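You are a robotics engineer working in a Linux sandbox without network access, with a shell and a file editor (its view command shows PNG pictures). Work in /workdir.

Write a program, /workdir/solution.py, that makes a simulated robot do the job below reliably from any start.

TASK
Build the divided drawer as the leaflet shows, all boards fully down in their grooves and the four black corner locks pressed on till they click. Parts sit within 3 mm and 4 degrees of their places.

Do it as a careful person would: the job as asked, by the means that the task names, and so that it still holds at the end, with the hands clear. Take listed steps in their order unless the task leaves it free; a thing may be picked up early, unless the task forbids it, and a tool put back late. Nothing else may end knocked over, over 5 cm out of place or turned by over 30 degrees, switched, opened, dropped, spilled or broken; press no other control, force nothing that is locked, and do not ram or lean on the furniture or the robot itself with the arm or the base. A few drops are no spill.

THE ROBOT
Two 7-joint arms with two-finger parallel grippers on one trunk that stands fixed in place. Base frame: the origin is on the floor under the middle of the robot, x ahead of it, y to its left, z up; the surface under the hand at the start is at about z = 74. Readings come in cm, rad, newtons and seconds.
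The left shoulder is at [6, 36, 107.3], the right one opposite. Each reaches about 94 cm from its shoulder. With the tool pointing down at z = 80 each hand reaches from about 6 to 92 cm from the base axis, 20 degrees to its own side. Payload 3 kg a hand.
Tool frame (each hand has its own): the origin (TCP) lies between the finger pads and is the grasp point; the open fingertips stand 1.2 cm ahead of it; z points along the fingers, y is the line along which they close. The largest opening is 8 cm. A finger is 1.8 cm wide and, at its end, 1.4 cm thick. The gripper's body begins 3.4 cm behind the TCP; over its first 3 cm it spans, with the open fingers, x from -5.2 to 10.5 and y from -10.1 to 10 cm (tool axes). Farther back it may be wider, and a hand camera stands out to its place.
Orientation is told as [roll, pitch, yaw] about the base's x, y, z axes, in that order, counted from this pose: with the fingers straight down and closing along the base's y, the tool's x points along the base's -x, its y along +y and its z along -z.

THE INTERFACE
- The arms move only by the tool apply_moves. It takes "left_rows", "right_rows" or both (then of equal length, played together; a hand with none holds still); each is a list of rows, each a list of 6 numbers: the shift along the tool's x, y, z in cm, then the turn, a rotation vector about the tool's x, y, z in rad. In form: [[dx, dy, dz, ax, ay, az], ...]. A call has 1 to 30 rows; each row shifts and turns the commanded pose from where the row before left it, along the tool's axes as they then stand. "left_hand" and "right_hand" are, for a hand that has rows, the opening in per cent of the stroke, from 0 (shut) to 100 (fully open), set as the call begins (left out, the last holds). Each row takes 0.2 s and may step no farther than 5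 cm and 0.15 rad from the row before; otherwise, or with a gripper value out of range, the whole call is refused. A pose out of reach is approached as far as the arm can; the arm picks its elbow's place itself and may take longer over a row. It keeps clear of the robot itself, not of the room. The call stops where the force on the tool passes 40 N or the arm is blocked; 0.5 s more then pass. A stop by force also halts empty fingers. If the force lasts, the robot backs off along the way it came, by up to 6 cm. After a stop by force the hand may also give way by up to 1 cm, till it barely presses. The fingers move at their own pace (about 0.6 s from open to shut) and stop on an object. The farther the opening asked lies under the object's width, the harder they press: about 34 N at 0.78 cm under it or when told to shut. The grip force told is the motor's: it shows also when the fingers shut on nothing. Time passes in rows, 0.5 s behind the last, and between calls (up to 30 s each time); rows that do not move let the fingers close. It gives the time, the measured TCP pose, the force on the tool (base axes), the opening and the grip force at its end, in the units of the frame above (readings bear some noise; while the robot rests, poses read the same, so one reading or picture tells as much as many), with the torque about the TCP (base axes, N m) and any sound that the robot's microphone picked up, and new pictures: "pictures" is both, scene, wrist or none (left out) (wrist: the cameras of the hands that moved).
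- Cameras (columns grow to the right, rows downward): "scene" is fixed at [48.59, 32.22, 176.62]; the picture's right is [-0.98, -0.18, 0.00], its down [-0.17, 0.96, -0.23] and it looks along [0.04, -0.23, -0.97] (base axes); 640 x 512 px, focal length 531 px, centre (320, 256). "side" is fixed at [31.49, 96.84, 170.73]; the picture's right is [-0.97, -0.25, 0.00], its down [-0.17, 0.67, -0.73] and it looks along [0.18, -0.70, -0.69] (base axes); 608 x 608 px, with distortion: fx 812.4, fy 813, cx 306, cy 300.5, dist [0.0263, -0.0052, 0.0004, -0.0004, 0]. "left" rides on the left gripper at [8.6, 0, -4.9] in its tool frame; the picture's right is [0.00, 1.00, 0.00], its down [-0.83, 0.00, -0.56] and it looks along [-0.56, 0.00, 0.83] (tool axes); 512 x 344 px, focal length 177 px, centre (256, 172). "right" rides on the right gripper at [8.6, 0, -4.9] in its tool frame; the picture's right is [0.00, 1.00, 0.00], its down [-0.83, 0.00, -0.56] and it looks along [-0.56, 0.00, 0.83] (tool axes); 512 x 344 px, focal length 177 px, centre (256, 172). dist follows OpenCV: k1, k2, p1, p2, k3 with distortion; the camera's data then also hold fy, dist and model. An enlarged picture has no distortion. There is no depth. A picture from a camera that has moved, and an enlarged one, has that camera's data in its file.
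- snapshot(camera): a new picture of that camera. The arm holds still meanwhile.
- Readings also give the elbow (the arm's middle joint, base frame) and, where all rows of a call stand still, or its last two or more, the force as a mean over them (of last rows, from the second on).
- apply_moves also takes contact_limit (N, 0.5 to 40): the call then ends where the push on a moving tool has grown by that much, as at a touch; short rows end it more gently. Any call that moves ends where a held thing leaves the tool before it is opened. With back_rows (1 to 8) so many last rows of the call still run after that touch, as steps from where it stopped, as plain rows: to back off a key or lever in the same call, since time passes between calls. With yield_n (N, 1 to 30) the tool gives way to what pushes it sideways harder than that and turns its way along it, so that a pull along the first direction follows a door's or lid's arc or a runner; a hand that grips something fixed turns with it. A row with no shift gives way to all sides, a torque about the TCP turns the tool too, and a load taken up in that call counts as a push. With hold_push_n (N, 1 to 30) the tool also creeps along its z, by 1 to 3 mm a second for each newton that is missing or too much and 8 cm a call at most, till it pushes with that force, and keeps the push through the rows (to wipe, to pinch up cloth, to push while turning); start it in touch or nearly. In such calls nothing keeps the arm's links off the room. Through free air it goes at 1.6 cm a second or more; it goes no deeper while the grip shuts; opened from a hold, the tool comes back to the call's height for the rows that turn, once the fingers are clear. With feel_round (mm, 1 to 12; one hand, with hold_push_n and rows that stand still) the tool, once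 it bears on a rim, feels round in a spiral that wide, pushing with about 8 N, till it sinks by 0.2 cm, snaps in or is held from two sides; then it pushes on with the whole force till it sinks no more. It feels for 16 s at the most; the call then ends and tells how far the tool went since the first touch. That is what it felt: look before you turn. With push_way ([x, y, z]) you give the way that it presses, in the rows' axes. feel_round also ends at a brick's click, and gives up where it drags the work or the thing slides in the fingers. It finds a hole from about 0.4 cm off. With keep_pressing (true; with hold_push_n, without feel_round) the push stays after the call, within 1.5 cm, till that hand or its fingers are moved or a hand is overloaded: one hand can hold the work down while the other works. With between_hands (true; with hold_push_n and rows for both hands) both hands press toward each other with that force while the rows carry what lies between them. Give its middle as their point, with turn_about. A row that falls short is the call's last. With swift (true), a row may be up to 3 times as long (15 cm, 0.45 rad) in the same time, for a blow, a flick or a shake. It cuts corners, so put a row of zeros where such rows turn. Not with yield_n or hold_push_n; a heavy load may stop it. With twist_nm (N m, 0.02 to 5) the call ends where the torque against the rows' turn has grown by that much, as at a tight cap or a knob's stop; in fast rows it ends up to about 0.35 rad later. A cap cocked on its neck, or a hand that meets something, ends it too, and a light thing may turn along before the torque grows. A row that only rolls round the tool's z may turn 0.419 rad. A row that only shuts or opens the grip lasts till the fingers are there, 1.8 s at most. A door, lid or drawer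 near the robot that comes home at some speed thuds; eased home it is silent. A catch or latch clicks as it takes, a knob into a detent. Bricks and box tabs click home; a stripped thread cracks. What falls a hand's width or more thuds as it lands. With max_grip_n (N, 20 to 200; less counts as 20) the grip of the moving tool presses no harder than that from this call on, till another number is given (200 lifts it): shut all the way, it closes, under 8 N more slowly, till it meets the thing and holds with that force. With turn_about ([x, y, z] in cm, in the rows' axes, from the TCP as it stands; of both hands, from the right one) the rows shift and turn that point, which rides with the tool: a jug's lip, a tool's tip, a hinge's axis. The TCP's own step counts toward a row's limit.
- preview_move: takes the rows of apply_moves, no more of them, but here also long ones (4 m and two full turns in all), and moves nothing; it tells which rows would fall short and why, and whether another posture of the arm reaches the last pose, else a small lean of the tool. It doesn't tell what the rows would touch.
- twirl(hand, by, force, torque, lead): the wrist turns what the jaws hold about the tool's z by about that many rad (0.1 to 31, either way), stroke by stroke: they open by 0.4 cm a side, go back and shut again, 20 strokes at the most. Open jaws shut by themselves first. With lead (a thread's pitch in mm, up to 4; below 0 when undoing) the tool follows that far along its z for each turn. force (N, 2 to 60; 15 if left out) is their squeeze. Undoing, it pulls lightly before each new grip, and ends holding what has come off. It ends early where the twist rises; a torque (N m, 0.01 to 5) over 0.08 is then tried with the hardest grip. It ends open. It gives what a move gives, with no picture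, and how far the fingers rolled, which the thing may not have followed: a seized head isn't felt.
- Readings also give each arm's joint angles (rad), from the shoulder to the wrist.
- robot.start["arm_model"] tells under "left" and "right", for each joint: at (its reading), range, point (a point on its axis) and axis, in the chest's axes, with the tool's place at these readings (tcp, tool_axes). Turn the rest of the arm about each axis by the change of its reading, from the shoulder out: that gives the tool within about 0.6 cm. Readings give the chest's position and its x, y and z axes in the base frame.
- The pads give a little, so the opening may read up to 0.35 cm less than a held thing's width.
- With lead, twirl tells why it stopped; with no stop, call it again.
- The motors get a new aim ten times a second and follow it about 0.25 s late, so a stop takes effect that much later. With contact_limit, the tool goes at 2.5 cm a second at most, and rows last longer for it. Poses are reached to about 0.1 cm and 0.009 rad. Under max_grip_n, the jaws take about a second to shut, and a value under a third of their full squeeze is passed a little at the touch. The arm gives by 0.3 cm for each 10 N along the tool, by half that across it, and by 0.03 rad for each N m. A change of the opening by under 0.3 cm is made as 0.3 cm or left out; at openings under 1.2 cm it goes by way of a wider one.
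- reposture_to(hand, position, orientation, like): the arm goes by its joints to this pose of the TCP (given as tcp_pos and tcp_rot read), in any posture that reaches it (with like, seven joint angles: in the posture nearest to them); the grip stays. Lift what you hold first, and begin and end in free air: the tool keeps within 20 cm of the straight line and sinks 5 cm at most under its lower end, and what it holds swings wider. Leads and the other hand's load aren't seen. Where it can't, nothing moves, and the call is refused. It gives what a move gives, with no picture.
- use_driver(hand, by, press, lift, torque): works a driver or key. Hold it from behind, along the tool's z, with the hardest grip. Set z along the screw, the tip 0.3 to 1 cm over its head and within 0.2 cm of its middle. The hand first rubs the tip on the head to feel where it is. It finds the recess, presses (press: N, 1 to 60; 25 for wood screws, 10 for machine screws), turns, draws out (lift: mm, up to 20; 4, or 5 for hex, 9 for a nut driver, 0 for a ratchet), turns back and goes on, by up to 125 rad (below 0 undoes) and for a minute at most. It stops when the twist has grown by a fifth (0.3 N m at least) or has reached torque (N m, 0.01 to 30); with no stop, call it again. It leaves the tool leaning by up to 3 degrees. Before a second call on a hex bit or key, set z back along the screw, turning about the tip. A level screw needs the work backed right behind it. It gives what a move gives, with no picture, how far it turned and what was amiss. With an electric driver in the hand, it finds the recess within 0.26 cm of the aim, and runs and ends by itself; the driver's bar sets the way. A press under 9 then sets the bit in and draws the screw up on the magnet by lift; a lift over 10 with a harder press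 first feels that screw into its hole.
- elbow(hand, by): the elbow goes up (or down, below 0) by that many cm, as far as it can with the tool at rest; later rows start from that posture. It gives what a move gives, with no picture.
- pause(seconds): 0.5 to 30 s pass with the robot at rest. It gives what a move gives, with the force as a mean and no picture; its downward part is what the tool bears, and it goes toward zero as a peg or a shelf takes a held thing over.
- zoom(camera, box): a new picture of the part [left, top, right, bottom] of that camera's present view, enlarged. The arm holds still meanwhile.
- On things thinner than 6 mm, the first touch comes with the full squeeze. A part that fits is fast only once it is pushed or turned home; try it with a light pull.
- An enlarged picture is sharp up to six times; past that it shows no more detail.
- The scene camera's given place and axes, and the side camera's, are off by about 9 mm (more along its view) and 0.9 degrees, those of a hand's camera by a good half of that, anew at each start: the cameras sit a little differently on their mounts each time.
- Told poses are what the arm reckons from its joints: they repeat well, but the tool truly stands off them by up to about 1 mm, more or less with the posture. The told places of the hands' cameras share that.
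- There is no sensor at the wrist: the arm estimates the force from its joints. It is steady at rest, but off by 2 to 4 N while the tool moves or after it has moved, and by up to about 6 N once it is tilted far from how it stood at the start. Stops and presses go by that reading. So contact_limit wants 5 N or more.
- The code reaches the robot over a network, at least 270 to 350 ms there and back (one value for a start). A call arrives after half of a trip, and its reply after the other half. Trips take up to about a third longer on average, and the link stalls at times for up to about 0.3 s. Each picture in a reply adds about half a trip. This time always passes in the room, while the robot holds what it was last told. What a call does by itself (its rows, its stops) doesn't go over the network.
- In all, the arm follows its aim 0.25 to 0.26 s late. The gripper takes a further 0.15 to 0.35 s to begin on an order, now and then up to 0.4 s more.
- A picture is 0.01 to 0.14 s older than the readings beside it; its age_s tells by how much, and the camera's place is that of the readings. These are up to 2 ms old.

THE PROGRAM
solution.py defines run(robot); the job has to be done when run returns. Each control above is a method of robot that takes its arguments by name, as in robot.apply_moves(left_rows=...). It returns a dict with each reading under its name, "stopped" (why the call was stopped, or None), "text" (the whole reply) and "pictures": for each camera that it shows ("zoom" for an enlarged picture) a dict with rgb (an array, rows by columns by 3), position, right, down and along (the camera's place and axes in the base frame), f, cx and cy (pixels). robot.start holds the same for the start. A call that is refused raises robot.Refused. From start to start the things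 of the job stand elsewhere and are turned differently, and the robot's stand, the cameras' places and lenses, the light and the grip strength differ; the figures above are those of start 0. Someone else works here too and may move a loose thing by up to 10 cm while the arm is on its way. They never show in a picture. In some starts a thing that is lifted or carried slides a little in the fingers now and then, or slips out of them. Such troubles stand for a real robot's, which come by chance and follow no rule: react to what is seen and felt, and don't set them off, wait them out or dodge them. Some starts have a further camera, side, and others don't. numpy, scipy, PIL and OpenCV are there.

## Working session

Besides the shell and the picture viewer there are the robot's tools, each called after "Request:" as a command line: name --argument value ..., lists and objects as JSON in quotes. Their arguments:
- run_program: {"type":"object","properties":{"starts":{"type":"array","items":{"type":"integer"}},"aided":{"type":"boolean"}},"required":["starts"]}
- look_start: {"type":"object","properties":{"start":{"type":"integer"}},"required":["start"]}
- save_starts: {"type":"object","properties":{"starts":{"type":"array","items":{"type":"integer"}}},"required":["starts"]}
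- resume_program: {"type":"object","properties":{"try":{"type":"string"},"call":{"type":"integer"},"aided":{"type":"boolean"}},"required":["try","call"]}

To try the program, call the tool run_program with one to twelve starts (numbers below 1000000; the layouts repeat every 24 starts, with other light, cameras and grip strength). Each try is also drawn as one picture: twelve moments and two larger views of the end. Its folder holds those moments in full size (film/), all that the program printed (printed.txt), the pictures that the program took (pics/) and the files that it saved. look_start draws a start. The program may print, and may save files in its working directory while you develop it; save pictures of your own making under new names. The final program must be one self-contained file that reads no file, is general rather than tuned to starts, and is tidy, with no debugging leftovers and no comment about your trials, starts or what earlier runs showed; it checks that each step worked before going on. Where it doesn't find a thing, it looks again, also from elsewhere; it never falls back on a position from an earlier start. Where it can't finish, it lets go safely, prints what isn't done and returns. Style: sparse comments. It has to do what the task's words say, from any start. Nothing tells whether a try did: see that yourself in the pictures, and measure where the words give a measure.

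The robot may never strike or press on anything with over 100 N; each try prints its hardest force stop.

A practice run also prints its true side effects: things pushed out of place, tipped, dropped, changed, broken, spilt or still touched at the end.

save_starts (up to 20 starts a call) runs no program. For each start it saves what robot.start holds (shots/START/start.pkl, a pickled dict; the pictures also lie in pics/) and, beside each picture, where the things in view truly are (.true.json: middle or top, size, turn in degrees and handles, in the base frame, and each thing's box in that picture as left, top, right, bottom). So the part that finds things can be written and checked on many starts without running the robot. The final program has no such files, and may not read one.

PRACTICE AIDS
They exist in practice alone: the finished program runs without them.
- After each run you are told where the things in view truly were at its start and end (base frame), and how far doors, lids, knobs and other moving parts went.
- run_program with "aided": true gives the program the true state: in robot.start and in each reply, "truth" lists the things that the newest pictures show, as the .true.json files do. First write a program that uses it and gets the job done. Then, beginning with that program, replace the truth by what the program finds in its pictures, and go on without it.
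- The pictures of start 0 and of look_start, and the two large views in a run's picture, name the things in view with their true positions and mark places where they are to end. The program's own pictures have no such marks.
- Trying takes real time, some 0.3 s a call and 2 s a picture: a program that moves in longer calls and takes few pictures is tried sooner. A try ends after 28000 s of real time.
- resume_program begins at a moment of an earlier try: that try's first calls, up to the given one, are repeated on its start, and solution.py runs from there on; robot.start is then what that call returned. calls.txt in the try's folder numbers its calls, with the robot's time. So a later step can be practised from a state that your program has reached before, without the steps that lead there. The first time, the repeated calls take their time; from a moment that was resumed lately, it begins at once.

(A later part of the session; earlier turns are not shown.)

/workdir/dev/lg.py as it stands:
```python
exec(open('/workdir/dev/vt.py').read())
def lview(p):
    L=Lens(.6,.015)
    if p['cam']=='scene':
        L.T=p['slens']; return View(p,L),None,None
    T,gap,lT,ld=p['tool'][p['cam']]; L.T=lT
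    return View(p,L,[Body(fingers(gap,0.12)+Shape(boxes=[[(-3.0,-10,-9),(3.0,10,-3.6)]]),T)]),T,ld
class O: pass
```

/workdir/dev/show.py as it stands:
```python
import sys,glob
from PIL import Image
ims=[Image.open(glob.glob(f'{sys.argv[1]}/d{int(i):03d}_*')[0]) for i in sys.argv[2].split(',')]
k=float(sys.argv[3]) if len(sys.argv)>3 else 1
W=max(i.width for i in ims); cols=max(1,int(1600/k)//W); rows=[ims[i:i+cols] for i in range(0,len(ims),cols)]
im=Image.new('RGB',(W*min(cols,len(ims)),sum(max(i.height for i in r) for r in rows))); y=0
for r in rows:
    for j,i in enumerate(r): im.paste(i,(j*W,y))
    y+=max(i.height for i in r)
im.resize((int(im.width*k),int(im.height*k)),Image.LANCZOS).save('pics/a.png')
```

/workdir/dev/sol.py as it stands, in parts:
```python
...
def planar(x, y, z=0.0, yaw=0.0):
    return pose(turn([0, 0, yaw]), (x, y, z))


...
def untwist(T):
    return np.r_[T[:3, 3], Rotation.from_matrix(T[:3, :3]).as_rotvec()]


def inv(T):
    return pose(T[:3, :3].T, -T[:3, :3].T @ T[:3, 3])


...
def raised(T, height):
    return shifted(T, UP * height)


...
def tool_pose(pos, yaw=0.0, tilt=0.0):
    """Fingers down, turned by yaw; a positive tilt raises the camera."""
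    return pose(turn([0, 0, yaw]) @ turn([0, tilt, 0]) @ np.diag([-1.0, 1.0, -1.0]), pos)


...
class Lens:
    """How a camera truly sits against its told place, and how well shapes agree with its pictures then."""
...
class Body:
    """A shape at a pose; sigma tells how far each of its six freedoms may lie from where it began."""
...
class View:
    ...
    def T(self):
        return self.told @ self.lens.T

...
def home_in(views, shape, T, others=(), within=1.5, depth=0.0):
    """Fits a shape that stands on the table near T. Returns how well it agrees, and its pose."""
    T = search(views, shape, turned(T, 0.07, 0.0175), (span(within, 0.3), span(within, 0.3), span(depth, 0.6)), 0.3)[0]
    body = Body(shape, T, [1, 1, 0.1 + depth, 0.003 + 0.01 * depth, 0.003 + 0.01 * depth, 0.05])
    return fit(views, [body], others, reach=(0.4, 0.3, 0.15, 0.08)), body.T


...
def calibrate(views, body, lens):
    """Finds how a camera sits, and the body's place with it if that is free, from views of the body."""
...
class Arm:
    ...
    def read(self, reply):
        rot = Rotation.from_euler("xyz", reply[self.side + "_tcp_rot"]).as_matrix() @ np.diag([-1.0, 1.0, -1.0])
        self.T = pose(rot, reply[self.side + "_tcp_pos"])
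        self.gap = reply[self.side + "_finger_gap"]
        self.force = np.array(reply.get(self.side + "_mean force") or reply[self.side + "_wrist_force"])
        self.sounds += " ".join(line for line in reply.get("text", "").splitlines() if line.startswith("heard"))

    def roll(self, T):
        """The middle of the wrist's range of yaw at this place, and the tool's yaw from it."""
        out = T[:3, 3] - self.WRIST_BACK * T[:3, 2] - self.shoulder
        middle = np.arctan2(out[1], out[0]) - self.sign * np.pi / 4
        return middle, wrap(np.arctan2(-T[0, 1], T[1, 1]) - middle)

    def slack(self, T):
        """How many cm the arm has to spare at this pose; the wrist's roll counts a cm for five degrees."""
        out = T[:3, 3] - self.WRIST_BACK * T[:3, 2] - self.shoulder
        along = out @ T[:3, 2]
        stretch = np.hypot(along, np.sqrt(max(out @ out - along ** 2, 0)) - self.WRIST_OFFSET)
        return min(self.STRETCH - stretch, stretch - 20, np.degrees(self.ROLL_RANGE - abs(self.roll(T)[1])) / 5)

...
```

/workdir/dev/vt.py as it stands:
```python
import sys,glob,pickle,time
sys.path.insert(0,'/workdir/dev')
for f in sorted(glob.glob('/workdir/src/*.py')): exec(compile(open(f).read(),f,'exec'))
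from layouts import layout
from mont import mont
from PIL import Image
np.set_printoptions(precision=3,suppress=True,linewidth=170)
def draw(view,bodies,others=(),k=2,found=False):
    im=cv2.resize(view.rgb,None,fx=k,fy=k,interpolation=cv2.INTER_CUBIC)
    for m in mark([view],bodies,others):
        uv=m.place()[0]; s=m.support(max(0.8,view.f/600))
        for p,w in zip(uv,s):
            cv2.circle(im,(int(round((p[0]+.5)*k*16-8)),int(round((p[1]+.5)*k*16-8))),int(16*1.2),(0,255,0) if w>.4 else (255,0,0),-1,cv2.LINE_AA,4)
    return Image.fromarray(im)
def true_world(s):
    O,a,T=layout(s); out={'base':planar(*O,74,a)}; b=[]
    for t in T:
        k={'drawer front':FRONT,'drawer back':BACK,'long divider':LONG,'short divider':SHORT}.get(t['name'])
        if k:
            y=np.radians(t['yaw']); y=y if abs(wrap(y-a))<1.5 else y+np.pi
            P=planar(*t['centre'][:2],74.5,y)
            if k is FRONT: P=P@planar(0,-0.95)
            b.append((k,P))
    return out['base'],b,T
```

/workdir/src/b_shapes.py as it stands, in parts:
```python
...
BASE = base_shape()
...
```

```bash
cd /workdir; cut -c1-170 runs/018_start1/trace.txt; echo ---4; grep -v ' pic ' runs/018_start4/trace.txt | cut -c1-150 | sed -n 5,36p
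```

```text
[5 4] find drawer (63.13,4.34,74.00,-0.16)
[5 6] leaflets ['(99.54,0.54,73.95,0.08)']
[5 6] pic 0 survey
[17 13] find drawer (63.12,4.34,74.00,-0.16)
[29 20] find drawer (63.12,4.35,74.00,-0.16)
[29 20] END
---4
[14 17] find holder (46.72,-66.50,74.00,-3.57)
[14 28] leaflets ['(80.72,-34.70,73.92,7.73)', '(80.71,-34.70,73.93,7.71)', '(80.71,-34.70,73.94,7.71)', '(80.71,-34.70,73.94,7.71)']
[14 28] PLAN front right holder slot [0.   5.85] hold [-4.9  0.   5.6] tilt -0.2 camx -1 slack 13.8 4.9 cost 1.8
[16 28] track holder True [-0.042 -0.031 -0.029  0.    -0.    -0.001] 0.92
[17 28] align 0.64 -9/-6,-6 slack 13.2
[18 28] guarded -3.0 went [-0.01  0.01 -2.95] z 80.15 F [ 1.18 -0.35  2.28] gap 3.11 
[19 28] grip [-3.582  0.     6.524] gap 1.79
[23 29] gauge 0.088 [ 0.008  0.006  0.071  0.001 -0.001 -0.   ] 0.53 gap 1.79
[23 30] track drawer True [-0.117 -0.007  0.028  0.004 -0.005 -0.009] 1.04
[25 30] align 0.92 -7/-19,-55 -1/0,-8 -4/6,-2 slack 3.5
[26 30] guarded -2.32 went [ 0.08  0.19 -2.26] z 84.78 F [3.35 2.24 4.68] gap 1.79 STOP
[28 30] gauge 0.595 [-0.169  0.08  -0.09   0.003  0.036  0.001] 0.55 gap 1.79
[32 31] gauge 0.074 [ 0.033 -0.054 -0.003  0.003  0.002 -0.   ] 0.57 gap 1.79
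[32 31] track drawer True [ 0.142  0.407 -0.146 -0.003 -0.001 -0.007] 0.86
[33 31] align 0.47 -53/15,-15 2/-2,-4 slack 3.7
[34 31] guarded -2.34 went [-0.02  0.01 -0.95] z 85.88 F [ 0.9 -0.8 -2.1] gap 1.79 STOP
[36 32] gauge 0.075 [ 0.023  0.058  0.01   0.003 -0.003 -0.001] 0.61 gap 1.79
[40 33] gauge 0.076 [ 0.024  0.006 -0.039  0.003 -0.003  0.   ] 0.44 gap 1.79
[40 33] track drawer True [ 0.029  0.277 -0.041 -0.002 -0.002 -0.017] 0.77
[42 33] align 0.76 -55/32,-37 6/-3,2 0/-6,-2 slack 3.1
[43 33] guarded -2.24 went [-0.07 -0.03 -0.64] z 86.1 F [0.6 1.1 0.9] gap 1.79 STOP
[45 34] gauge 0.267 [ 0.056  0.     0.073  0.002 -0.014  0.001] 0.57 gap 1.79
[49 35] gauge 0.121 [ 0.024  0.003  0.057  0.002 -0.005 -0.001] 0.59 gap 1.79
[49 35] track drawer True [ 0.091 -0.275  0.052 -0.002 -0.001  0.012] 0.86
[54 35] align 1.17 37/-24,16 5/-8,4 8/12,-5 -6/-7,4 -5/-6,4 5/8,-6 slack 3.3
[55 35] guarded -2.26 went [-0.11 -0.08 -0.91] z 85.87 F [ 1.9 -0.7 -0.5] gap 1.79 STOP
[57 36] gauge 0.064 [ 0.012 -0.001  0.025  0.    -0.002 -0.002] 0.57 gap 1.79
[61 37] gauge 0.027 [ 0.018  0.003  0.008  0.001 -0.001  0.001] 0.61 gap 1.79
[63 38] track drawer False [ 0.037 -0.432  0.009  0.     0.001  0.011] 0.5
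[66 38] gauge 0.037 [ 0.     0.014  0.012  0.     0.    -0.001] 0.58 gap 1.79
[66 38] track drawer True [-0.038 -0.016  0.124  0.003  0.003  0.001] 1.1
[68 38] align 0.88 -3/-18,-20 8/-2,11 2/-7,6 slack 3.6
```

```bash
cd /workdir; echo ---11; tail -12 runs/018_start11/trace.txt | cut -c1-250; echo ---22;  grep -v ' pic ' runs/018_start22/trace.txt | tail -42 | cut -c1-170; grep -H -A8 SLIPPED runs/018_*/trace.txt | grep -v pic | cut -c6-170
```

```text
---11
[112 36] grip [-5.8   -0.     2.254] gap 0.61
[116 37] gauge 0.113 [ 0.069 -0.028 -0.036 -0.     0.001 -0.003] 0.64 gap 0.61
[116 37] track drawer True [ 0.131  0.053  0.035 -0.001 -0.001 -0.   ] 1.13
[116 37] pic 24 track
[119 37] align 0.95 19/6,26 -3/-4,-10 -3/-4,-10 2/8,2 slack 21.9
[120 37] guarded -2.84 went [ 0.07  0.01 -2.83] z 83.24 F [-1.47  0.55 -1.49] gap 0.61 
[122 38] gauge 0.055 [ 0.044  0.02   0.017 -0.    -0.001 -0.001] 0.62 gap 0.61
[123 38] guarded -4.81 went [ 0.07  0.02 -4.21] z 79.03 F [ 0.4 -1.4  0.8] gap 0.61 STOP
[127 38] INSPECT long divider down
[127 38] pic 25 inspect
[127 38] PLAN long divider left holder slot [0.   5.25] hold [ 4.7 -0.   4. ] tilt 0.33 camx 1 slack 5.6 18.3 cost 0.4
[132 38] END
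---22
[61 33] align 0.5 3/-3,5 slack 3.0
[62 33] guarded -3.02 went [-0.03 -0.01 -3.04] z 79.29 F [-0.83 -2.43  0.66] gap 2.52 
[63 33] grip [ 0.879 -0.     5.773] gap 1.18
[68 34] gauge 0.066 [ 0.013  0.033  0.014 -0.    -0.001 -0.002] 0.72 gap 1.18
[68 35] track drawer True [ 0.114  0.127 -0.177 -0.     0.005 -0.004] 0.99
[70 35] align 0.97 -26/24,3 6/4,10 -6/1,2 slack 3.3
[71 35] guarded -2.9 went [ 0.    0.21 -2.92] z 83.83 F [-1.26 -3.57 -1.16] gap 1.18 
[73 35] gauge 0.046 [ 0.015 -0.015  0.009 -0.     0.001 -0.002] 0.7 gap 1.18
[74 35] guarded -4.78 went [ 0.08 -0.05 -4.22] z 79.61 F [-5.22 -2.07  7.98] gap 1.18 STOP
[78 36] INSPECT back down
[78 36] PLAN long divider right holder slot [0.   5.25] hold [-4.7  0.   4. ] tilt 0.33 camx -1 slack 7.7 14.7 cost 0.3
[80 36] track holder True [ 0.131 -0.013  0.007  0.001  0.001  0.001] 1.03
[81 36] align 0.39 6/0,-3 slack 7.8
[82 36] guarded -3.07 went [ 0.    0.03 -3.08] z 78.51 F [ 0.96 -2.33  0.35] gap 1.29 
[83 36] grip [-5.781  0.     2.246] gap 0.59
[87 37] gauge 0.127 [-0.038 -0.063 -0.006 -0.     0.    -0.004] 0.77 gap 0.59
[87 37] track drawer True [ 0.046 -0.002  0.016 -0.001 -0.003  0.   ] 1.0
[88 37] align 0.8 -22/-10,1 0/6,-6 slack 15.9
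[89 37] guarded -2.83 went [ 0.07  0.08 -2.87] z 83.09 F [ 2.49 -0.25  0.97] gap 0.59 
[91 37] gauge 0.088 [-0.06  -0.009  0.045  0.     0.002 -0.001] 0.76 gap 0.59
[92 37] guarded -4.76 went [-0.14  0.07 -4.3 ] z 78.79 F [ 1.8 -2.9  2.6] gap 0.59 STOP
[96 38] INSPECT long divider down
[96 38] PLAN long divider left holder slot [ 0.   -5.95] hold [-4.7  0.   4. ] tilt 0.15 camx -1 slack 12.2 5.6 cost 1.2
[100 38] track holder True [ 0.076  0.02   0.065  0.001 -0.001  0.005] 1.03
[102 38] align 0.57 3/17,8 -2/1,6 slack 12.4
[103 38] guarded -2.99 went [ 0.01 -0.01 -2.93] z 78.64 F [ 1.29 -2.52  1.03] gap 1.29 
[104 38] grip [-5.232 -0.     3.314] gap 0.59
[108 39] gauge 1.973 [-0.678 -0.093 -1.04  -0.001  0.061 -0.003] 0.59 gap 0.59
[108 39] track drawer True [-0.042 -0.086  0.03  -0.001  0.001  0.004] 1.12
[111 41] gauge 0.522 [ 0.212 -0.064 -0.211 -0.001  0.02  -0.   ] 0.61 gap 0.59
[111 41] track drawer True [-0.025  0.022  0.008 -0.001 -0.    -0.   ] 1.12
[113 41] align 0.95 -2/-9,2 4/7,-9 6/-7,2 slack 7.5
[114 41] guarded -2.81 went [ 0.    0.01 -2.78] z 84.11 F [ 0.9  -1.83  0.67] gap 0.59 
[116 42] gauge 0.89 [-0.216  0.032 -0.18  -0.     0.052 -0.005] 0.72 gap 0.59
[120 43] gauge 0.059 [-0.048  0.005 -0.03   0.     0.     0.   ] 0.75 gap 0.59
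[120 43] track drawer True [ 0.039  0.016 -0.014  0.002 -0.    -0.001] 1.11
[124 43] align 0.63 -27/-2,6 -8/-1,6 0/12,-5 2/-11,-3 -2/-3,5 slack 8.1
[125 43] guarded -2.79 went [-0.03 -0.09 -2.81] z 84.02 F [ 1.82 -0.9   2.58] gap 0.59 
[127 44] gauge 0.036 [ 0.007 -0.011  0.017 -0.001 -0.001 -0.001] 0.74 gap 0.59
[128 44] guarded -4.78 went [ 0.05 -0.06 -3.37] z 80.65 F [ 0.1 -1.6  3. ] gap 0.59 STOP
[132 44] INSPECT long divider [ 0.4    0.003  2.784 -0.    -0.217 -0.001]
[133 47] END
018_start11/trace.txt:[21 28] SLIPPED front board at [38.127 33.704 82.496] from [37.315 35.916 74.659]
018_start11/trace.txt-[28 28]    truth drawer front [36.8, 36.8, 77.6] yaw -134.0 tilt 0 [74.5, 80.7]
018_start11/trace.txt-[28 28]    truth drawer back [40.7, 32.5, 77.2] yaw -134.0 tilt 0 [74.5, 79.9]
018_start11/trace.txt-[28 28]    truth long divider [43.4, 30.0, 76.8] yaw 46.0 tilt 0 [74.5, 79.1]
018_start11/trace.txt-[28 28]    truth long divider [45.8, 27.6, 76.8] yaw 46.0 tilt 0 [74.5, 79.1]

018_start11/trace.txt:[97 35] SLIPPED long divider board at [43.279 30.264 77.139] from [43.295 30.23  74.658]
018_start11/trace.txt-[104 36]    truth long divider [43.2, 30.2, 76.8] yaw 46.0 tilt 0 [74.5, 79.1]
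018_start11/trace.txt-[106 36] PLAN long divider left holder slot [ 0.   -2.55] hold [ 4.7 -0.   4. ] tilt 0.33 camx 1 slack 9.8 20.7 cost 0.8
018_start11/trace.txt-[109 36] track holder True [ 0.078  0.116 -0.007 -0.001 -0.001 -0.007] 1.08
```

```bash
cd /workdir; cat > dev/t22.py <<'EOF'
exec(open('/workdir/dev/lg.py').read())
L=pickle.load(open('runs/018_start1/log.pkl','rb'))
print([(p['call'],p['cam']) for p in L])
D=true_world(1)[0]; G=planar(63.13,4.34,74,np.radians(-.16)); print(D[:3,3])
for ids in ([1,2,3,4],[6,7,8,9]):
    lens=Lens(.6,.015); vs=[]
    for i in ids:
        v=lview(L[i])[0]; v.lens=lens; vs.append(v)
    for guess in (G,G@planar(2.4,0,0,np.pi)):
        lens.T=np.eye(4)
        print('single',[(round(s,2),untwist(inv(D)@T).round(2)[[0,1,2,5]].tolist()) for s,T in (home_in([v],BASE,guess,within=3.0,depth=1.8) for v in vs)])
        body=Body(BASE,guess,[3,3,.1,.002,.002,.1]); q=calibrate(vs,body,lens)
        print(round(q,2),untwist(lens.T),untwist(inv(D)@body.T),[round(home_in([v],BASE,body.T)[0],2) for v in vs])
EOF
python3 dev/t22.py; grep ready runs/017_start1/trace.txt; python3 dev/t15.py 018_start22 018_start4 | cut -c1-400
```

```text
[(5, 'scene'), (8, 'left'), (10, 'left'), (13, 'left'), (15, 'left'), (17, 'scene'), (20, 'left'), (22, 'left'), (25, 'left'), (27, 'left'), (29, 'scene')]
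[62.55  3.6  74.  ]
single [(0.62, [0.43, 0.25, 0.89, 0.01]), (0.36, [-0.88, 0.18, -0.01, 0.01]), (0.69, [0.06, 0.52, 0.77, 0.0]), (0.74, [-0.25, 0.39, 0.84, 0.0])]
0.51 [ 0.158 -0.462  0.655  0.002 -0.025  0.035] [-0.398  0.096  0.081 -0.001 -0.    -0.039] [0.62, 0.68, 0.69, 0.74]
single [(0.53, [2.82, 0.23, 0.98, -3.14]), (0.31, [1.46, 0.17, -0.04, -3.13]), (0.53, [2.44, 0.53, 0.79, -3.14]), (0.5, [2.16, 0.4, 0.82, -3.14])]
0.39 [ 0.199 -0.444  0.675  0.002 -0.024  0.028] [ 1.995  0.034  0.083 -0.     0.001  3.109] [0.52, 0.48, 0.52, 0.5]
single [(0.63, [0.45, 0.25, 0.87, 0.01]), (0.31, [-0.58, 0.21, 0.01, 0.0]), (0.7, [0.08, 0.53, 0.75, 0.0]), (0.75, [-0.26, 0.4, 0.84, 0.0])]
0.55 [-0.064 -0.34   0.691  0.002 -0.016  0.015] [-0.198  0.053  0.064  0.001  0.    -0.018] [0.63, 0.68, 0.7, 0.75]
single [(0.55, [2.84, 0.23, 0.96, -3.14]), (0.31, [1.45, 0.18, -0.04, -3.13]), (0.52, [2.47, 0.53, 0.77, -3.14]), (0.51, [2.14, 0.41, 0.83, -3.14])]
0.39 [ 0.193 -0.488  0.698  0.002 -0.025  0.034] [ 1.954  0.032  0.05  -0.     0.     3.104] [0.54, 0.48, 0.52, 0.51]
[15 11] ready left 4 0.7 [-0.116 -0.344  0.726 -0.    -0.014 -0.   ] (62.47,3.57,74.02,-0.14)
018_start22 
  front 33:1.3/0.6(-0.1,0) 40:0.1/0.9(-0.1,0.1) 
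  back 67:0/0.4(-0.1,0) 72:0/0.4(-0.1,0) 
  long div 86:0.3/0.2(0,0) 90:0.1/0.2(0,0) 
  long div 107:3.8/0.2(0.5,1.0) 110:1.5/3.2(0.3,1.2) 115:2.9/4.7(0.2,1.4) 119:0.2/7.3(0.3,1.4) 126:0/7.3(0.3,1.4)
018_start4 
  front 22:0/0.2(0,-0.2) 27:2.7/3.3(-0.1,-0.2) 31:0.2/0.7(-0.1,-0.2) 35:0.4/0.2(0,-0.2) 39:0.2/0.6(0,-0.1) 44:1.5/1.7(0,0) 48:0.1/0.2(0,-0.1) 56:0.3/0.2(-0.1,-0.2) 60:0.1/0.7(-0.1,-0.2) 65:0.1/0.7(0,-0.2) 70:0.2/0.4(-0.1,-0.2) 74:0.1/0.6(-0.1,-0.1) 78:0.1/0.7(0,-0.1) 83:0.6/1.5(0,-0.2) 87:0.3/0.4(0,-0.1) 91:0/0.6(-0.1,-0.1) 96:2.1/1.5(0,-0.2) 100:0.2/0.9(-0.1,-0.2) 105:0.5/0.2(-0.1,-0.1)
```

```bash
cd /workdir; grep -E 'pic' runs/018_start22/trace.txt | grep gauge | tr '\n' ' '; grep -E 'pic' runs/018_start4/trace.txt | head -8| tr '\n' ' '; python3 dev/show.py runs/018_start22 $(ls runs/018_start22 | grep gauge | tail -3 | head -1| cut -c2-4 | sed 's/^0*//' | paste -sd,) 1.5; cp pics/a.png pics/b.png; python3 dev/show.py runs/018_start4 4,6,7 1.0
```

```text
[34 31] pic 5 gauge [108 39] pic 17 gauge [111 41] pic 19 gauge [116 42] pic 21 gauge [5 5] pic 0 survey [14 9] pic 1 cal [14 28] pic 2 survey [16 28] pic 3 track [23 30] pic 4 track [28 30] pic 5 gauge [32 31] pic 6 track [40 33] pic 7 track 
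```

View /workdir/pics/b.png

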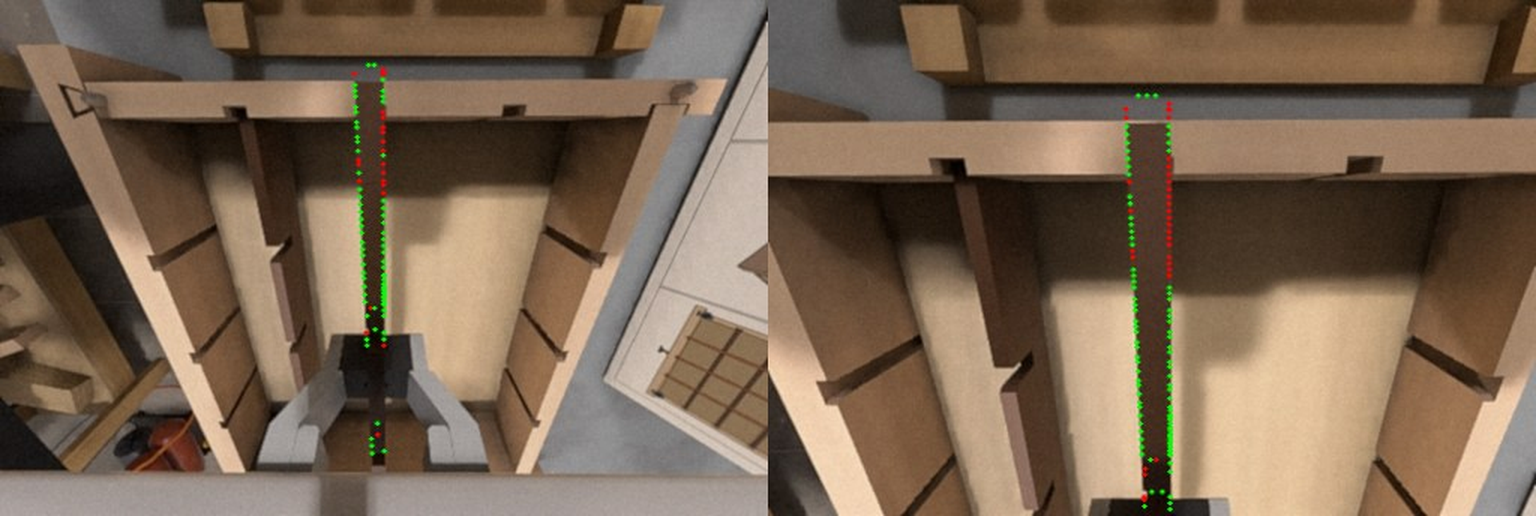

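View /workdir/pics/a.png

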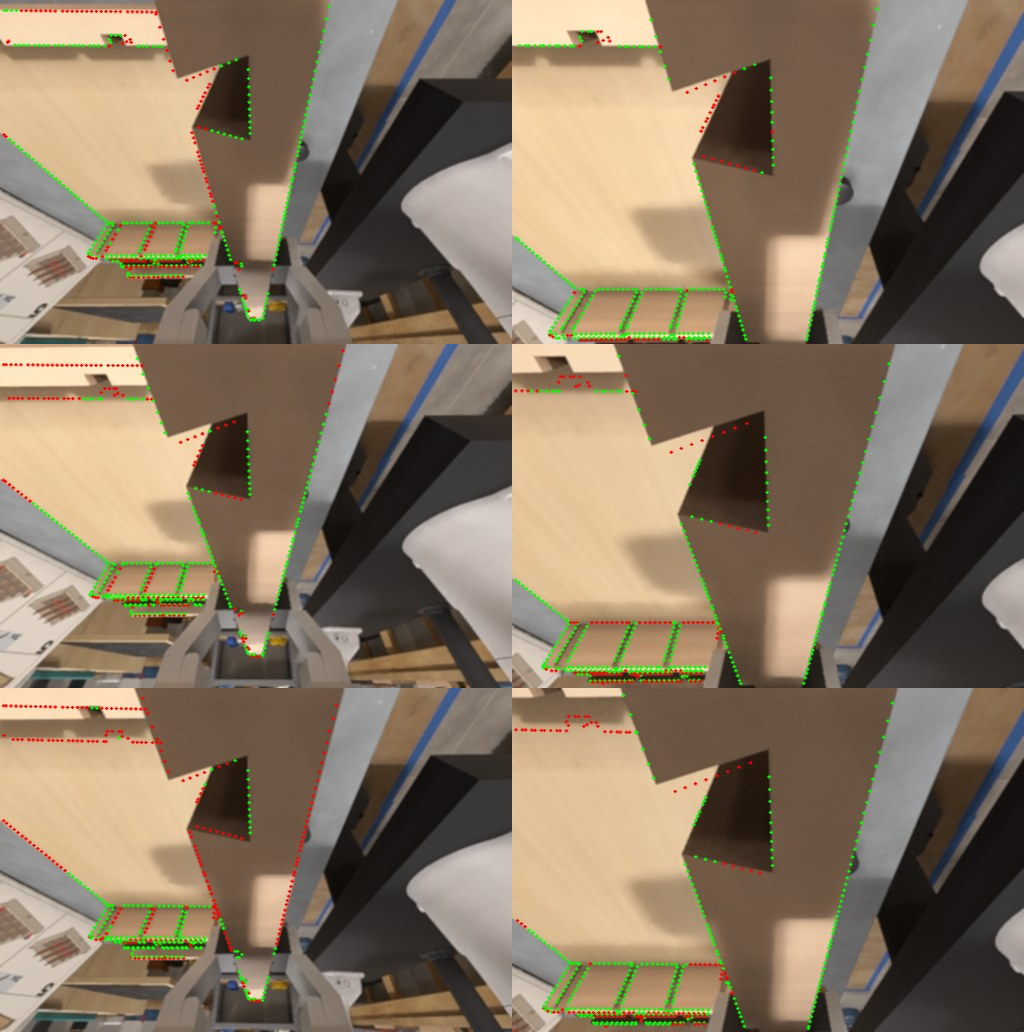

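```bash
cd /workdir; for s in 8 17; do echo --- $s; grep -E 'PLAN lock|take_lock|press_lock|fit_lock|slid|leaflets|gauge_lock' runs/018_start$s/trace.txt | cut -c1-190 | tail -24; done; grep '!' runs/018_start12/trace.txt | grep -v snap | cut -c1-250; for s in 8 12 17 20; do grep -c 'track drawer' runs/018_start$s/trace.txt; done
cat > solution.py <<'EOF'
exec(open('/workdir/dev/sol.py').read())
def run(robot):
    class A(Arm):
        def __init__(s):
            s.robot, s.side, s.sign = robot, 'left', 1; s.sounds=''; s.load=None
            s.shoulder = np.array(robot.start["chest position"]) + (6, 36, 0); s.read(robot.start)
    a=A(); print(a.T.round(2), robot.start['left_joint angles'], robot.start['text'][:400])
    goal=raised(planar(71.4,-0.4,74.5,np.radians(49))@planar(0,0,0,np.pi)@tool_pose((-4.7,0,4.0),0,0.33),7); print(goal.round(2),a.slack(goal),a.roll(goal))
    r=robot.preview_move(left_rows=[untwist(inv(a.T)@goal).tolist()]); print(r.keys(), r['text'])
    for j in robot.start.get('arm_model',{}).get('left',{}).get('joints',[]): print(j['range'])
EOF
```

```text
--- 8
[178 47] fit_lock [88.575 -5.015 74.   ] 0.64 (88.73,-4.84,74.00,0.00)
[179 47] fit_lock [ 91.075 -12.265  74.   ] 0.63 (91.06,-12.06,74.00,0.00)
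[180 48] fit_lock [ 65.575 -25.765  74.   ] 0.67 (65.30,-25.78,74.00,0.00)
[180 55] PLAN lock right (65.30,-25.78,74.00,0.00) grasp (65.52,-25.56,75.61,-135.00) tilt 0.35 stud (11.8, -14.05) (77.36,6.26,82.02,37.50) slack 13.2 3.7 cost 3.1
[184 55] fit_lock [ 65.298 -25.778  74.002] 0.43 (65.44,-25.72,74.02,0.00)
[188 55] take_lock True 2.07
[192 55] gauge_lock [-0.11  -0.044  0.098] 0.52 gap 2.07
[203 55] press_lock True
[203 61] PLAN lock left (56.38,-14.88,74.00,0.00) grasp (56.38,-15.04,75.53,90.00) tilt 0.2 stud (11.8, 14.05) (57.87,26.37,81.98,-157.50) slack 5.1 17.7 cost 5.2
[209 62] fit_lock [ 56.383 -14.879  74.002] 0.64 (56.38,-14.86,74.01,0.00)
[213 62] take_lock True 2.07
[216 62] gauge_lock [0. 0. 0.] 0.25 gap 2.03
[224 62] press_lock True
[224 63] PLAN lock right (91.06,-12.06,74.00,0.00) grasp (90.35,-12.36,75.67,22.50) tilt 0.7 stud (-10.8, -13.8) (62.13,-9.94,81.89,135.00) slack 1.0 12.0 cost 7.2
[230 63] fit_lock [ 91.063 -12.06   74.002] 0.38 (91.06,-12.05,74.01,0.00)
[235 63] take_lock True 2.03
[239 63] gauge_lock [0. 0. 0.] 0.25 gap 2.03
[248 63] press_lock True
[248 66] PLAN lock none
[248 68] PLAN lock none
[248 71] PLAN lock none
[248 73] PLAN lock none
[248 74] PLAN lock none
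[248 76] PLAN lock none
--- 17
[271 112] fit_lock [ 55.432 -14.807  74.   ] 0.66 (55.42,-14.67,74.00,0.00)
[272 113] fit_lock [52.182 -4.307 74.   ] 0.36 (52.80,-4.72,74.00,0.00)
[272 130] PLAN lock right (55.42,-14.67,74.00,0.00) grasp (55.42,-14.67,75.37,-135.00) tilt 0.0 stud (-10.8, -13.8) (65.17,-13.19,81.69,157.50) slack 25.5 15.1 cost 4.8
[276 130] fit_lock [ 55.42  -14.672  74.001] 0.61 (55.50,-14.75,74.01,0.00)
[280 130] take_lock True 2.09
[283 131] gauge_lock [0. 0. 0.] 0.39 gap 2.09
[292 131] press_lock True
[292 146] PLAN lock left (52.64,-9.88,74.00,0.00) grasp (52.52,-9.99,75.53,45.00) tilt 0.2 stud (11.8, 14.05) (61.26,22.62,81.89,-150.00) slack 14.1 15.6 cost 5.0
[297 146] fit_lock [52.635 -9.879 74.001] 0.58 (52.68,-9.82,74.00,-0.00)
[301 146] take_lock True 2.05
[305 147] gauge_lock [0. 0. 0.] 0.2 gap 2.05
[314 147] press_lock True
[314 155] PLAN lock left (52.80,-4.72,74.00,0.00) grasp (52.14,-5.38,75.65,45.00) tilt 0.8 stud (-10.8, 13.8) (44.80,5.82,81.92,45.00) slack 15.4 21.9 cost 12.8
[320 155] take_lock False 3.8
[324 156] fit_lock [52.073 -3.903 74.   ] 0.41 (52.75,-4.46,74.00,-0.00)
[324 165] PLAN lock none
[324 172] PLAN lock left (52.75,-4.46,74.00,-0.00) grasp (52.35,-4.76,75.65,37.50) tilt 0.5 stud (-10.8, 13.8) (46.62,7.54,81.92,52.50) slack 18.4 21.9 cost 5.1
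[324 179] PLAN lock left (52.75,-4.46,74.00,-0.00) grasp (52.32,-4.70,75.65,30.00) tilt 0.5 stud (-10.8, 13.8) (48.03,8.95,81.91,52.50) slack 19.6 21.9 cost 4.2
[334 180] slid -4.0 [ 3.883 -0.124 -0.001  0.002 -0.001 -0.016]
[334 186] PLAN lock left (52.75,-4.46,74.00,-0.00) grasp (52.32,-4.70,75.65,30.00) tilt 0.5 stud (-10.8, 13.8) (48.05,9.08,81.84,52.50) slack 19.6 21.8 cost 3.7
[337 186] fit_lock [52.746 -4.457 74.   ] 0.18 (52.22,-4.20,74.00,0.00)
[337 186] take_lock False 3.8
[341 187] fit_lock [54.95  -1.206 74.   ] 0.34 (55.63,-1.69,74.00,-0.00)
[341 196] PLAN lock none
[316 96]   ! apply_moves stopped in row 1 (right hand): the force on the tool passed its limit at 40 N (the readings are from after the stop); the commanded pose is now the measured one [] {'right_wrist_force': [-1.2, -1.1, 3.0]}
11
17
16
13
```

Request:
resume_program --try "018_start11" --call 130

```text
start 11: the program ran to its end; ended at 313 s after 1 calls; force stops 0; side effects: none; picture: runs/019_start11/film.png
truly, at the start (base frame, cm): drawer front middle [36.6, 36.4, 77.6], turned -134.0 degrees; drawer back middle [40.7, 32.5, 77.2], turned -134.0 degrees; long divider middle [43.4, 30.0, 76.8], turned 46.0 degrees; long divider middle [45.8, 27.6, 76.8], turned 46.0 degrees; long divider middle [71.4, -0.4, 76.8], turned 49.0 degrees; short divider middle [74.0, -2.7, 76.8], turned 49.0 degrees; short divider middle [76.7, -5.0, 76.8], turned 49.0 degrees; short divider middle [79.3, -7.3, 76.8], turned 49.0 degrees; corner lock middle [64.0, -15.5, 74.6], turned -151.0 degrees; corner lock middle [87.0, 18.9, 74.6], turned -2.0 degrees; corner lock middle [84.8, -9.8, 74.6], turned -45.0 degrees; corner lock middle [71.4, -24.3, 74.6], turned 140.0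 degrees; wide board holder middle [41.6, 31.7, 74.9], turned -44.0 degrees; drawer leaflet middle [75.4, 44.0, 87.3], turned -58.0 degrees; drawer base middle [59.9, 15.5, 77.4], turned -45.0 degrees
truly, at the end (base frame, cm): drawer front middle [50.1, 5.8, 77.1], turned -45.0 degrees; drawer back middle [67.9, 23.3, 77.5], turned -45.0 degrees; long divider middle [59.4, 15.0, 77.1], turned 135.0 degrees; long divider middle [55.5, 11.0, 77.1], turned -45.0 degrees; long divider middle [71.4, -0.4, 76.8], turned 49.0 degrees; short divider middle [74.0, -2.7, 76.8], turned 49.0 degrees; short divider middle [76.7, -5.0, 76.8], turned 49.0 degrees; short divider middle [79.3, -7.3, 76.8], turned 49.0 degrees; corner lock middle [64.0, -15.5, 74.6], turned -151.0 degrees; corner lock middle [87.0, 18.9, 74.6], turned -2.0 degrees; corner lock middle [84.8, -9.8, 74.6], turned -45.0 degrees; corner lock middle [71.4, -24.3, 74.6], turned 140.0 degrees; narrow board holder middle [75.4, -3.9, 74.9], turned -41.0 degrees; drawer base middle [59.9, 15.5, 77.4], turned -45.0 degrees; blue valve middle [96.6, -7.4, 76.7], turned -45.0 degrees; red valve middle [102.2, -1.7, 76.7], turned -45.0 degrees
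truly, parts that move: jack crank turns from 0 (shut) to 5400 (open) degrees: -0 at the start, -0 to -0 on the way, -0 at the end
[[ 0.43  0.89  0.15 70.35]
 [ 0.84 -0.46  0.29  4.56]
 [ 0.33  0.   -0.95 85.62]
 [ 0.    0.    0.    1.  ]] [2.859, -1.583, -1.569, 1.396, -1.852, 1.765, -0.962] t: 312.2
left_tcp_pos: [70.35, 4.56, 85.62]
left_tcp_rot: [0.0, 0.332, -2.047]
left_wrist_force: [-0.5, 1.9, -0.8]
left_torque: [-0.28, -0.23, 0.1]
left_finger_gap: 1.29
left_finger_force: 0.0
left_joint angles: [2.859, -1.583, -1.569, 1.396, -1.852, 1.765, -0.962]
left_elbow: [38.59, 36.9, 106.89]
left hand out of reach, approached as far as the arm can: row 2 (row 2: joint 1 at its end (1 is at 
[[ 0.62  0.75  0.21 74.48]
 [ 0.71 -0.66  0.24  3.15]
 [ 0.32  0.   -0.95 85.5 ]
 [ 0.    0.    0.    1.  ]] 6.189888250853684 (np.float64(-1.3194995974237926), np.float64(-0.9668817226887794))
dict_keys(['stopped', 'text', 'left hand would fall short', 'pictures']) left hand would fall short: row 1 (row 1: joint 1 at its end (1 is at the shoulder); short by 4.3 cm and 0.227 rad; another posture of the arm reaches the last pose)
```

```bash
cd /workdir; grep -E 'spots|fit_lock|leaflets|pic .* lock' runs/018_start17/trace.txt | cut -c1-200 | sed -n 1,16p; awk -F'[][ ]' '$2>=303 && $2<=320' runs/018_start12/trace.txt | cut -c1-170; grep -E 'gauge_lock' runs/018_start{12,20}/trace.txt | cut -c1-100; grep -E 'INSPECT|PLAN (fr|ba|lo|sh)' runs/018_start17/trace.txt | grep -v lock| cut -c1-140
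```

```text
[5 5] leaflets ['(89.64,20.04,73.99,44.52)']
[14 27] leaflets ['(90.03,21.81,73.91,44.28)', '(90.03,21.81,73.92,44.28)']
[203 59] spots scene [[89.9, -17.5], [52.7, -10.0], [55.4, -14.7], [70.2, -28.7], [52.2, -4.5], [47.9, 12.8], [37.7, 31.8], [27.4, -4.5], [48.4, 42.5], [42.7, 17.0]]
[204 60] fit_lock [ 89.944 -17.481  74.   ] 0.63 (90.25,-17.51,74.00,0.00)
[204 60] pic 34 lock
[205 60] fit_lock [52.694 -9.981 74.   ] 0.67 (52.64,-9.87,74.00,0.00)
[205 60] pic 35 lock
[206 60] fit_lock [ 55.444 -14.731  74.   ] 0.66 (55.42,-14.67,74.00,0.00)
[206 60] pic 36 lock
[207 60] fit_lock [ 70.194 -28.731  74.   ] 0.63 (70.42,-28.86,74.00,0.00)
[207 60] pic 37 lock
[211 73] fit_lock [ 70.421 -28.856  74.002] 0.53 (70.53,-28.88,74.02,0.00)
[211 73] pic 38 lock
[232 86] fit_lock [ 90.245 -17.51   74.002] 0.62 (90.36,-17.56,74.02,0.00)
[232 86] pic 40 lock
[238 87] spots scene [[52.7, -10.1], [55.4, -14.8], [89.9, -17.6], [52.4, -4.3], [47.9, 12.7], [37.9, 31.9], [48.4, 42.4], [50.9, 44.9], [27.4, -4.8], [42.7, 16.9]]
[304 95] take_lock True 2.12
[307 95] gauge_lock [0. 0. 0.] 0.35 gap 2.12
[307 95] track drawer True [-0.005  0.072  0.105  0.002 -0.    -0.001] 1.0
[307 95] pic 47 track
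[309 95] align 0.77 2/7,7 -7/6,6 -3/-4,-4 slack 13.8
[310 96] guarded -1.6 went [-0.01 -0.03 -1.19] z 81.73 F [-0.1  1.1 -0.5] gap 2.12 STOP
[311 96] guarded -0.25 went [ 0.02  0.02 -0.01] z 81.72 F [-1.14  0.64  4.06] gap 2.12 
[312 96] guarded -0.25 went [ 0.    0.   -0.01] z 81.71 F [-0.86 -0.07 10.3 ] gap 2.12 
[313 96] guarded -0.25 went [0.01 0.   0.  ] z 81.71 F [-1.8  -1.11 14.81] gap 2.12 
[314 96] guarded -0.25 went [ 0.02  0.01 -0.03] z 81.68 F [-3.17 -2.17 19.  ] gap 2.12 
[315 96]   ! apply_moves None ['heard: snap'] {'right_wrist_force': [-5.1, -4.2, 22.7]}
[315 96] guarded -0.25 went [-0.03 -0.02 -0.13] z 81.55 F [-5.11 -4.08 22.54] gap 2.12 
[316 96]   ! apply_moves stopped in row 1 (right hand): the force on the tool passed its limit at 40 N (the readings are from after the stop); the commanded pose is now t
[318 96] press_lock True
[318 96] slid 0.0 [-0.253  0.324  0.031  0.001 -0.001  0.01 ]
[320 96] END
runs/018_start12/trace.txt:[224 64] gauge_lock [0. 0. 0.] 0.41 gap 2.1
runs/018_start12/trace.txt:[248 77] gauge_lock [0. 0. 0.] 0.26 gap 2.08
runs/018_start12/trace.txt:[272 83] gauge_lock [0. 0. 0.] 0.26 gap 2.08
runs/018_start12/trace.txt:[307 95] gauge_lock [0. 0. 0.] 0.35 gap 2.12
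runs/018_start20/trace.txt:[213 65] gauge_lock [0. 0. 0.] 0.39 gap 2.02
runs/018_start20/trace.txt:[235 74] gauge_lock [0. 0. 0.] 0.28 gap 2.07
runs/018_start20/trace.txt:[257 81] gauge_lock [0. 0. 0.] 0.36 gap 2.02
runs/018_start20/trace.txt:[275 88] gauge_lock [0. 0. 0.] 0.41 gap 2.1
[14 27] PLAN front left holder slot [0.   5.85] hold [ 4.9 -0.   5.6] tilt 0.33 camx 1 slack 11.5 15.4 cost 0.5
[34 30] INSPECT front [ 0.332 -0.011  0.358  0.002 -0.058  0.   ]
[34 30] PLAN front left drawer slot [-12.089   0.332] hold [-4.9  0.   5.6] tilt 0.33 camx -1 slack 5.3 5.3 cost 0.0
[56 35] INSPECT front down
[56 35] PLAN back left holder slot [0.   1.15] hold [ 4.9 -0.   4.8] tilt 0.33 camx 1 slack 15.3 9.1 cost 0.4
[74 38] INSPECT back down
[74 38] PLAN long divider left holder slot [ 0.   -5.95] hold [-4.7  0.   4. ] tilt 0.33 camx -1 slack 12.4 14.2 cost 0.3
[97 41] INSPECT long divider down
[97 41] PLAN long divider left holder slot [ 0.   -2.55] hold [-4.7  0.   4. ] tilt 0.33 camx -1 slack 12.8 12.9 cost 0.3
[116 44] INSPECT long divider down
[116 44] PLAN long divider right holder slot [0.   5.25] hold [-4.7  0.   4. ] tilt 0.33 camx -1 slack 4.3 5.1 cost 2.0
[144 49] INSPECT long divider down
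[144 49] PLAN short divider right holder slot [0.   1.75] hold [-3.3  0.   4. ] tilt 0.15 camx -1 slack 4.9 9.4 cost 0.5
[162 52] INSPECT short divider down
[162 52] PLAN short divider right holder slot [ 0.   -1.75] hold [-3.3  0.   4. ] tilt -0.2 camx -1 slack 8.9 17.3 cost 1.3
[183 56] INSPECT short divider down
[183 56] PLAN short divider right holder slot [ 0.   -5.25] hold [-3.3  0.   4. ] tilt -0.2 camx -1 slack 7.0 18.1 cost 1.4
[201 59] INSPECT short divider down
[324 179] PLAN front left drawer slot [-12.1   0. ] hold [ 4.9 -0.   5.6] tilt 0.33 camx 1 slack 15.3 14.8 cost 0.9
```

```bash
cd /workdir; awk -F'[][ ]' '$2>=226 && $2<=272' runs/018_start17/trace.txt | grep -v -E 'spots|pic' | cut -c1-190 | head -44; python3 - <<'EOF'
import pickle
s=pickle.load(open('shots/0/start.pkl','rb')); m=s['arm_model']['left']
print(m.keys() if isinstance(m,dict) else type(m))
for j in m['joints']: print(j)
print({k:v for k,v in m.items() if k!='joints'})
EOF
```

```text
[226 73]   ! apply_moves None ['heard: snap'] {'right_wrist_force': [-5.4, -2.6, 16.7]}
[226 73] guarded -0.25 went [ 0.02  0.02 -0.1 ] z 81.92 F [-5.28 -2.48 16.93] gap 2.05 
[229 73] press_lock True
[229 86] PLAN lock right (90.25,-17.51,74.00,0.00) grasp (89.47,-17.51,75.67,-0.00) tilt 0.7 stud (-10.8, -13.8) (65.72,-13.73,81.98,135.00) slack 2.9 9.4 cost 3.7
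[232 86] fit_lock [ 90.245 -17.51   74.002] 0.62 (90.36,-17.56,74.02,0.00)
[233 86] align 0.54 -3/5,5 slack 3.5
[234 86]   ! apply_moves stopped in row 7 (right hand): the arm was blocked (forearm on something outside); the commanded pose is now the measured one [] {'right_wrist_force': [0.9, -1.1, 0.
[234 86] guarded -2.19 went [ 0.41  0.08 -0.85] z 77.03 F [ 0.9 -1.1  0.4] gap 3.76 STOP
[235 86] take_lock False 3.76
[239 87] fit_lock [ 52.682 -10.057  74.   ] 0.67 (52.63,-9.87,74.00,0.00)
[240 87] fit_lock [ 55.432 -14.807  74.   ] 0.66 (55.42,-14.67,74.00,0.00)
[241 87] fit_lock [ 89.932 -17.557  74.   ] 0.64 (90.24,-17.51,74.00,0.00)
[241 99] PLAN lock right (90.24,-17.51,74.00,0.00) grasp (89.47,-17.51,75.67,-0.00) tilt 0.7 stud (-10.8, -13.8) (65.72,-13.73,81.98,135.00) slack 3.0 9.4 cost 4.2
[246 99] fit_lock [ 90.243 -17.511  74.002] 0.62 (90.35,-17.58,74.02,0.00)
[248 99] align 0.66 -8/1,1 4/-3,-3 slack 3.5
[249 99]   ! apply_moves stopped in row 7 (right hand): the arm was blocked; the commanded pose is now the measured one [] {'right_wrist_force': [0.1, -2.8, 0.3]}
[249 99] guarded -2.19 went [ 0.33  0.03 -0.97] z 76.91 F [ 0.1 -2.8  0.3] gap 3.76 STOP
[250 99] take_lock False 3.76
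[254 100] fit_lock [ 55.432 -14.807  74.   ] 0.67 (55.42,-14.67,74.00,0.00)
[255 100] fit_lock [ 89.932 -17.557  74.   ] 0.64 (90.24,-17.51,74.00,0.00)
[256 100] fit_lock [ 52.682 -10.057  74.   ] 0.68 (52.63,-9.88,74.00,0.00)
[256 111] PLAN lock right (90.24,-17.51,74.00,0.00) grasp (89.47,-17.51,75.67,-0.00) tilt 0.7 stud (-10.8, -13.8) (65.72,-13.73,81.98,135.00) slack 3.0 9.4 cost 4.2
[261 111] fit_lock [ 90.245 -17.512  74.002] 0.6 (90.38,-17.55,74.02,0.00)
[262 111] align 0.1 0/-1,-1 slack 3.5
[263 111] guarded -2.22 went [ 0.48  0.11 -0.92] z 76.99 F [-0.22 -1.92  0.43] gap 3.76 
[266 111] take_lock False 3.8
[270 112] fit_lock [ 52.682 -10.057  74.   ] 0.68 (52.64,-9.88,74.00,0.00)
[271 112] fit_lock [ 55.432 -14.807  74.   ] 0.66 (55.42,-14.67,74.00,0.00)
[272 113] fit_lock [52.182 -4.307 74.   ] 0.36 (52.80,-4.72,74.00,0.00)
[272 130] PLAN lock right (55.42,-14.67,74.00,0.00) grasp (55.42,-14.67,75.37,-135.00) tilt 0.0 stud (-10.8, -13.8) (65.17,-13.19,81.69,157.50) slack 25.5 15.1 cost 4.8
dict_keys(['at', 'range', 'point', 'axis', 'slides', 'tcp', 'tool_axes'])Traceback (most recent call last):
  File "<stdin>", line 4, in <module>
KeyError: 'joints'
```

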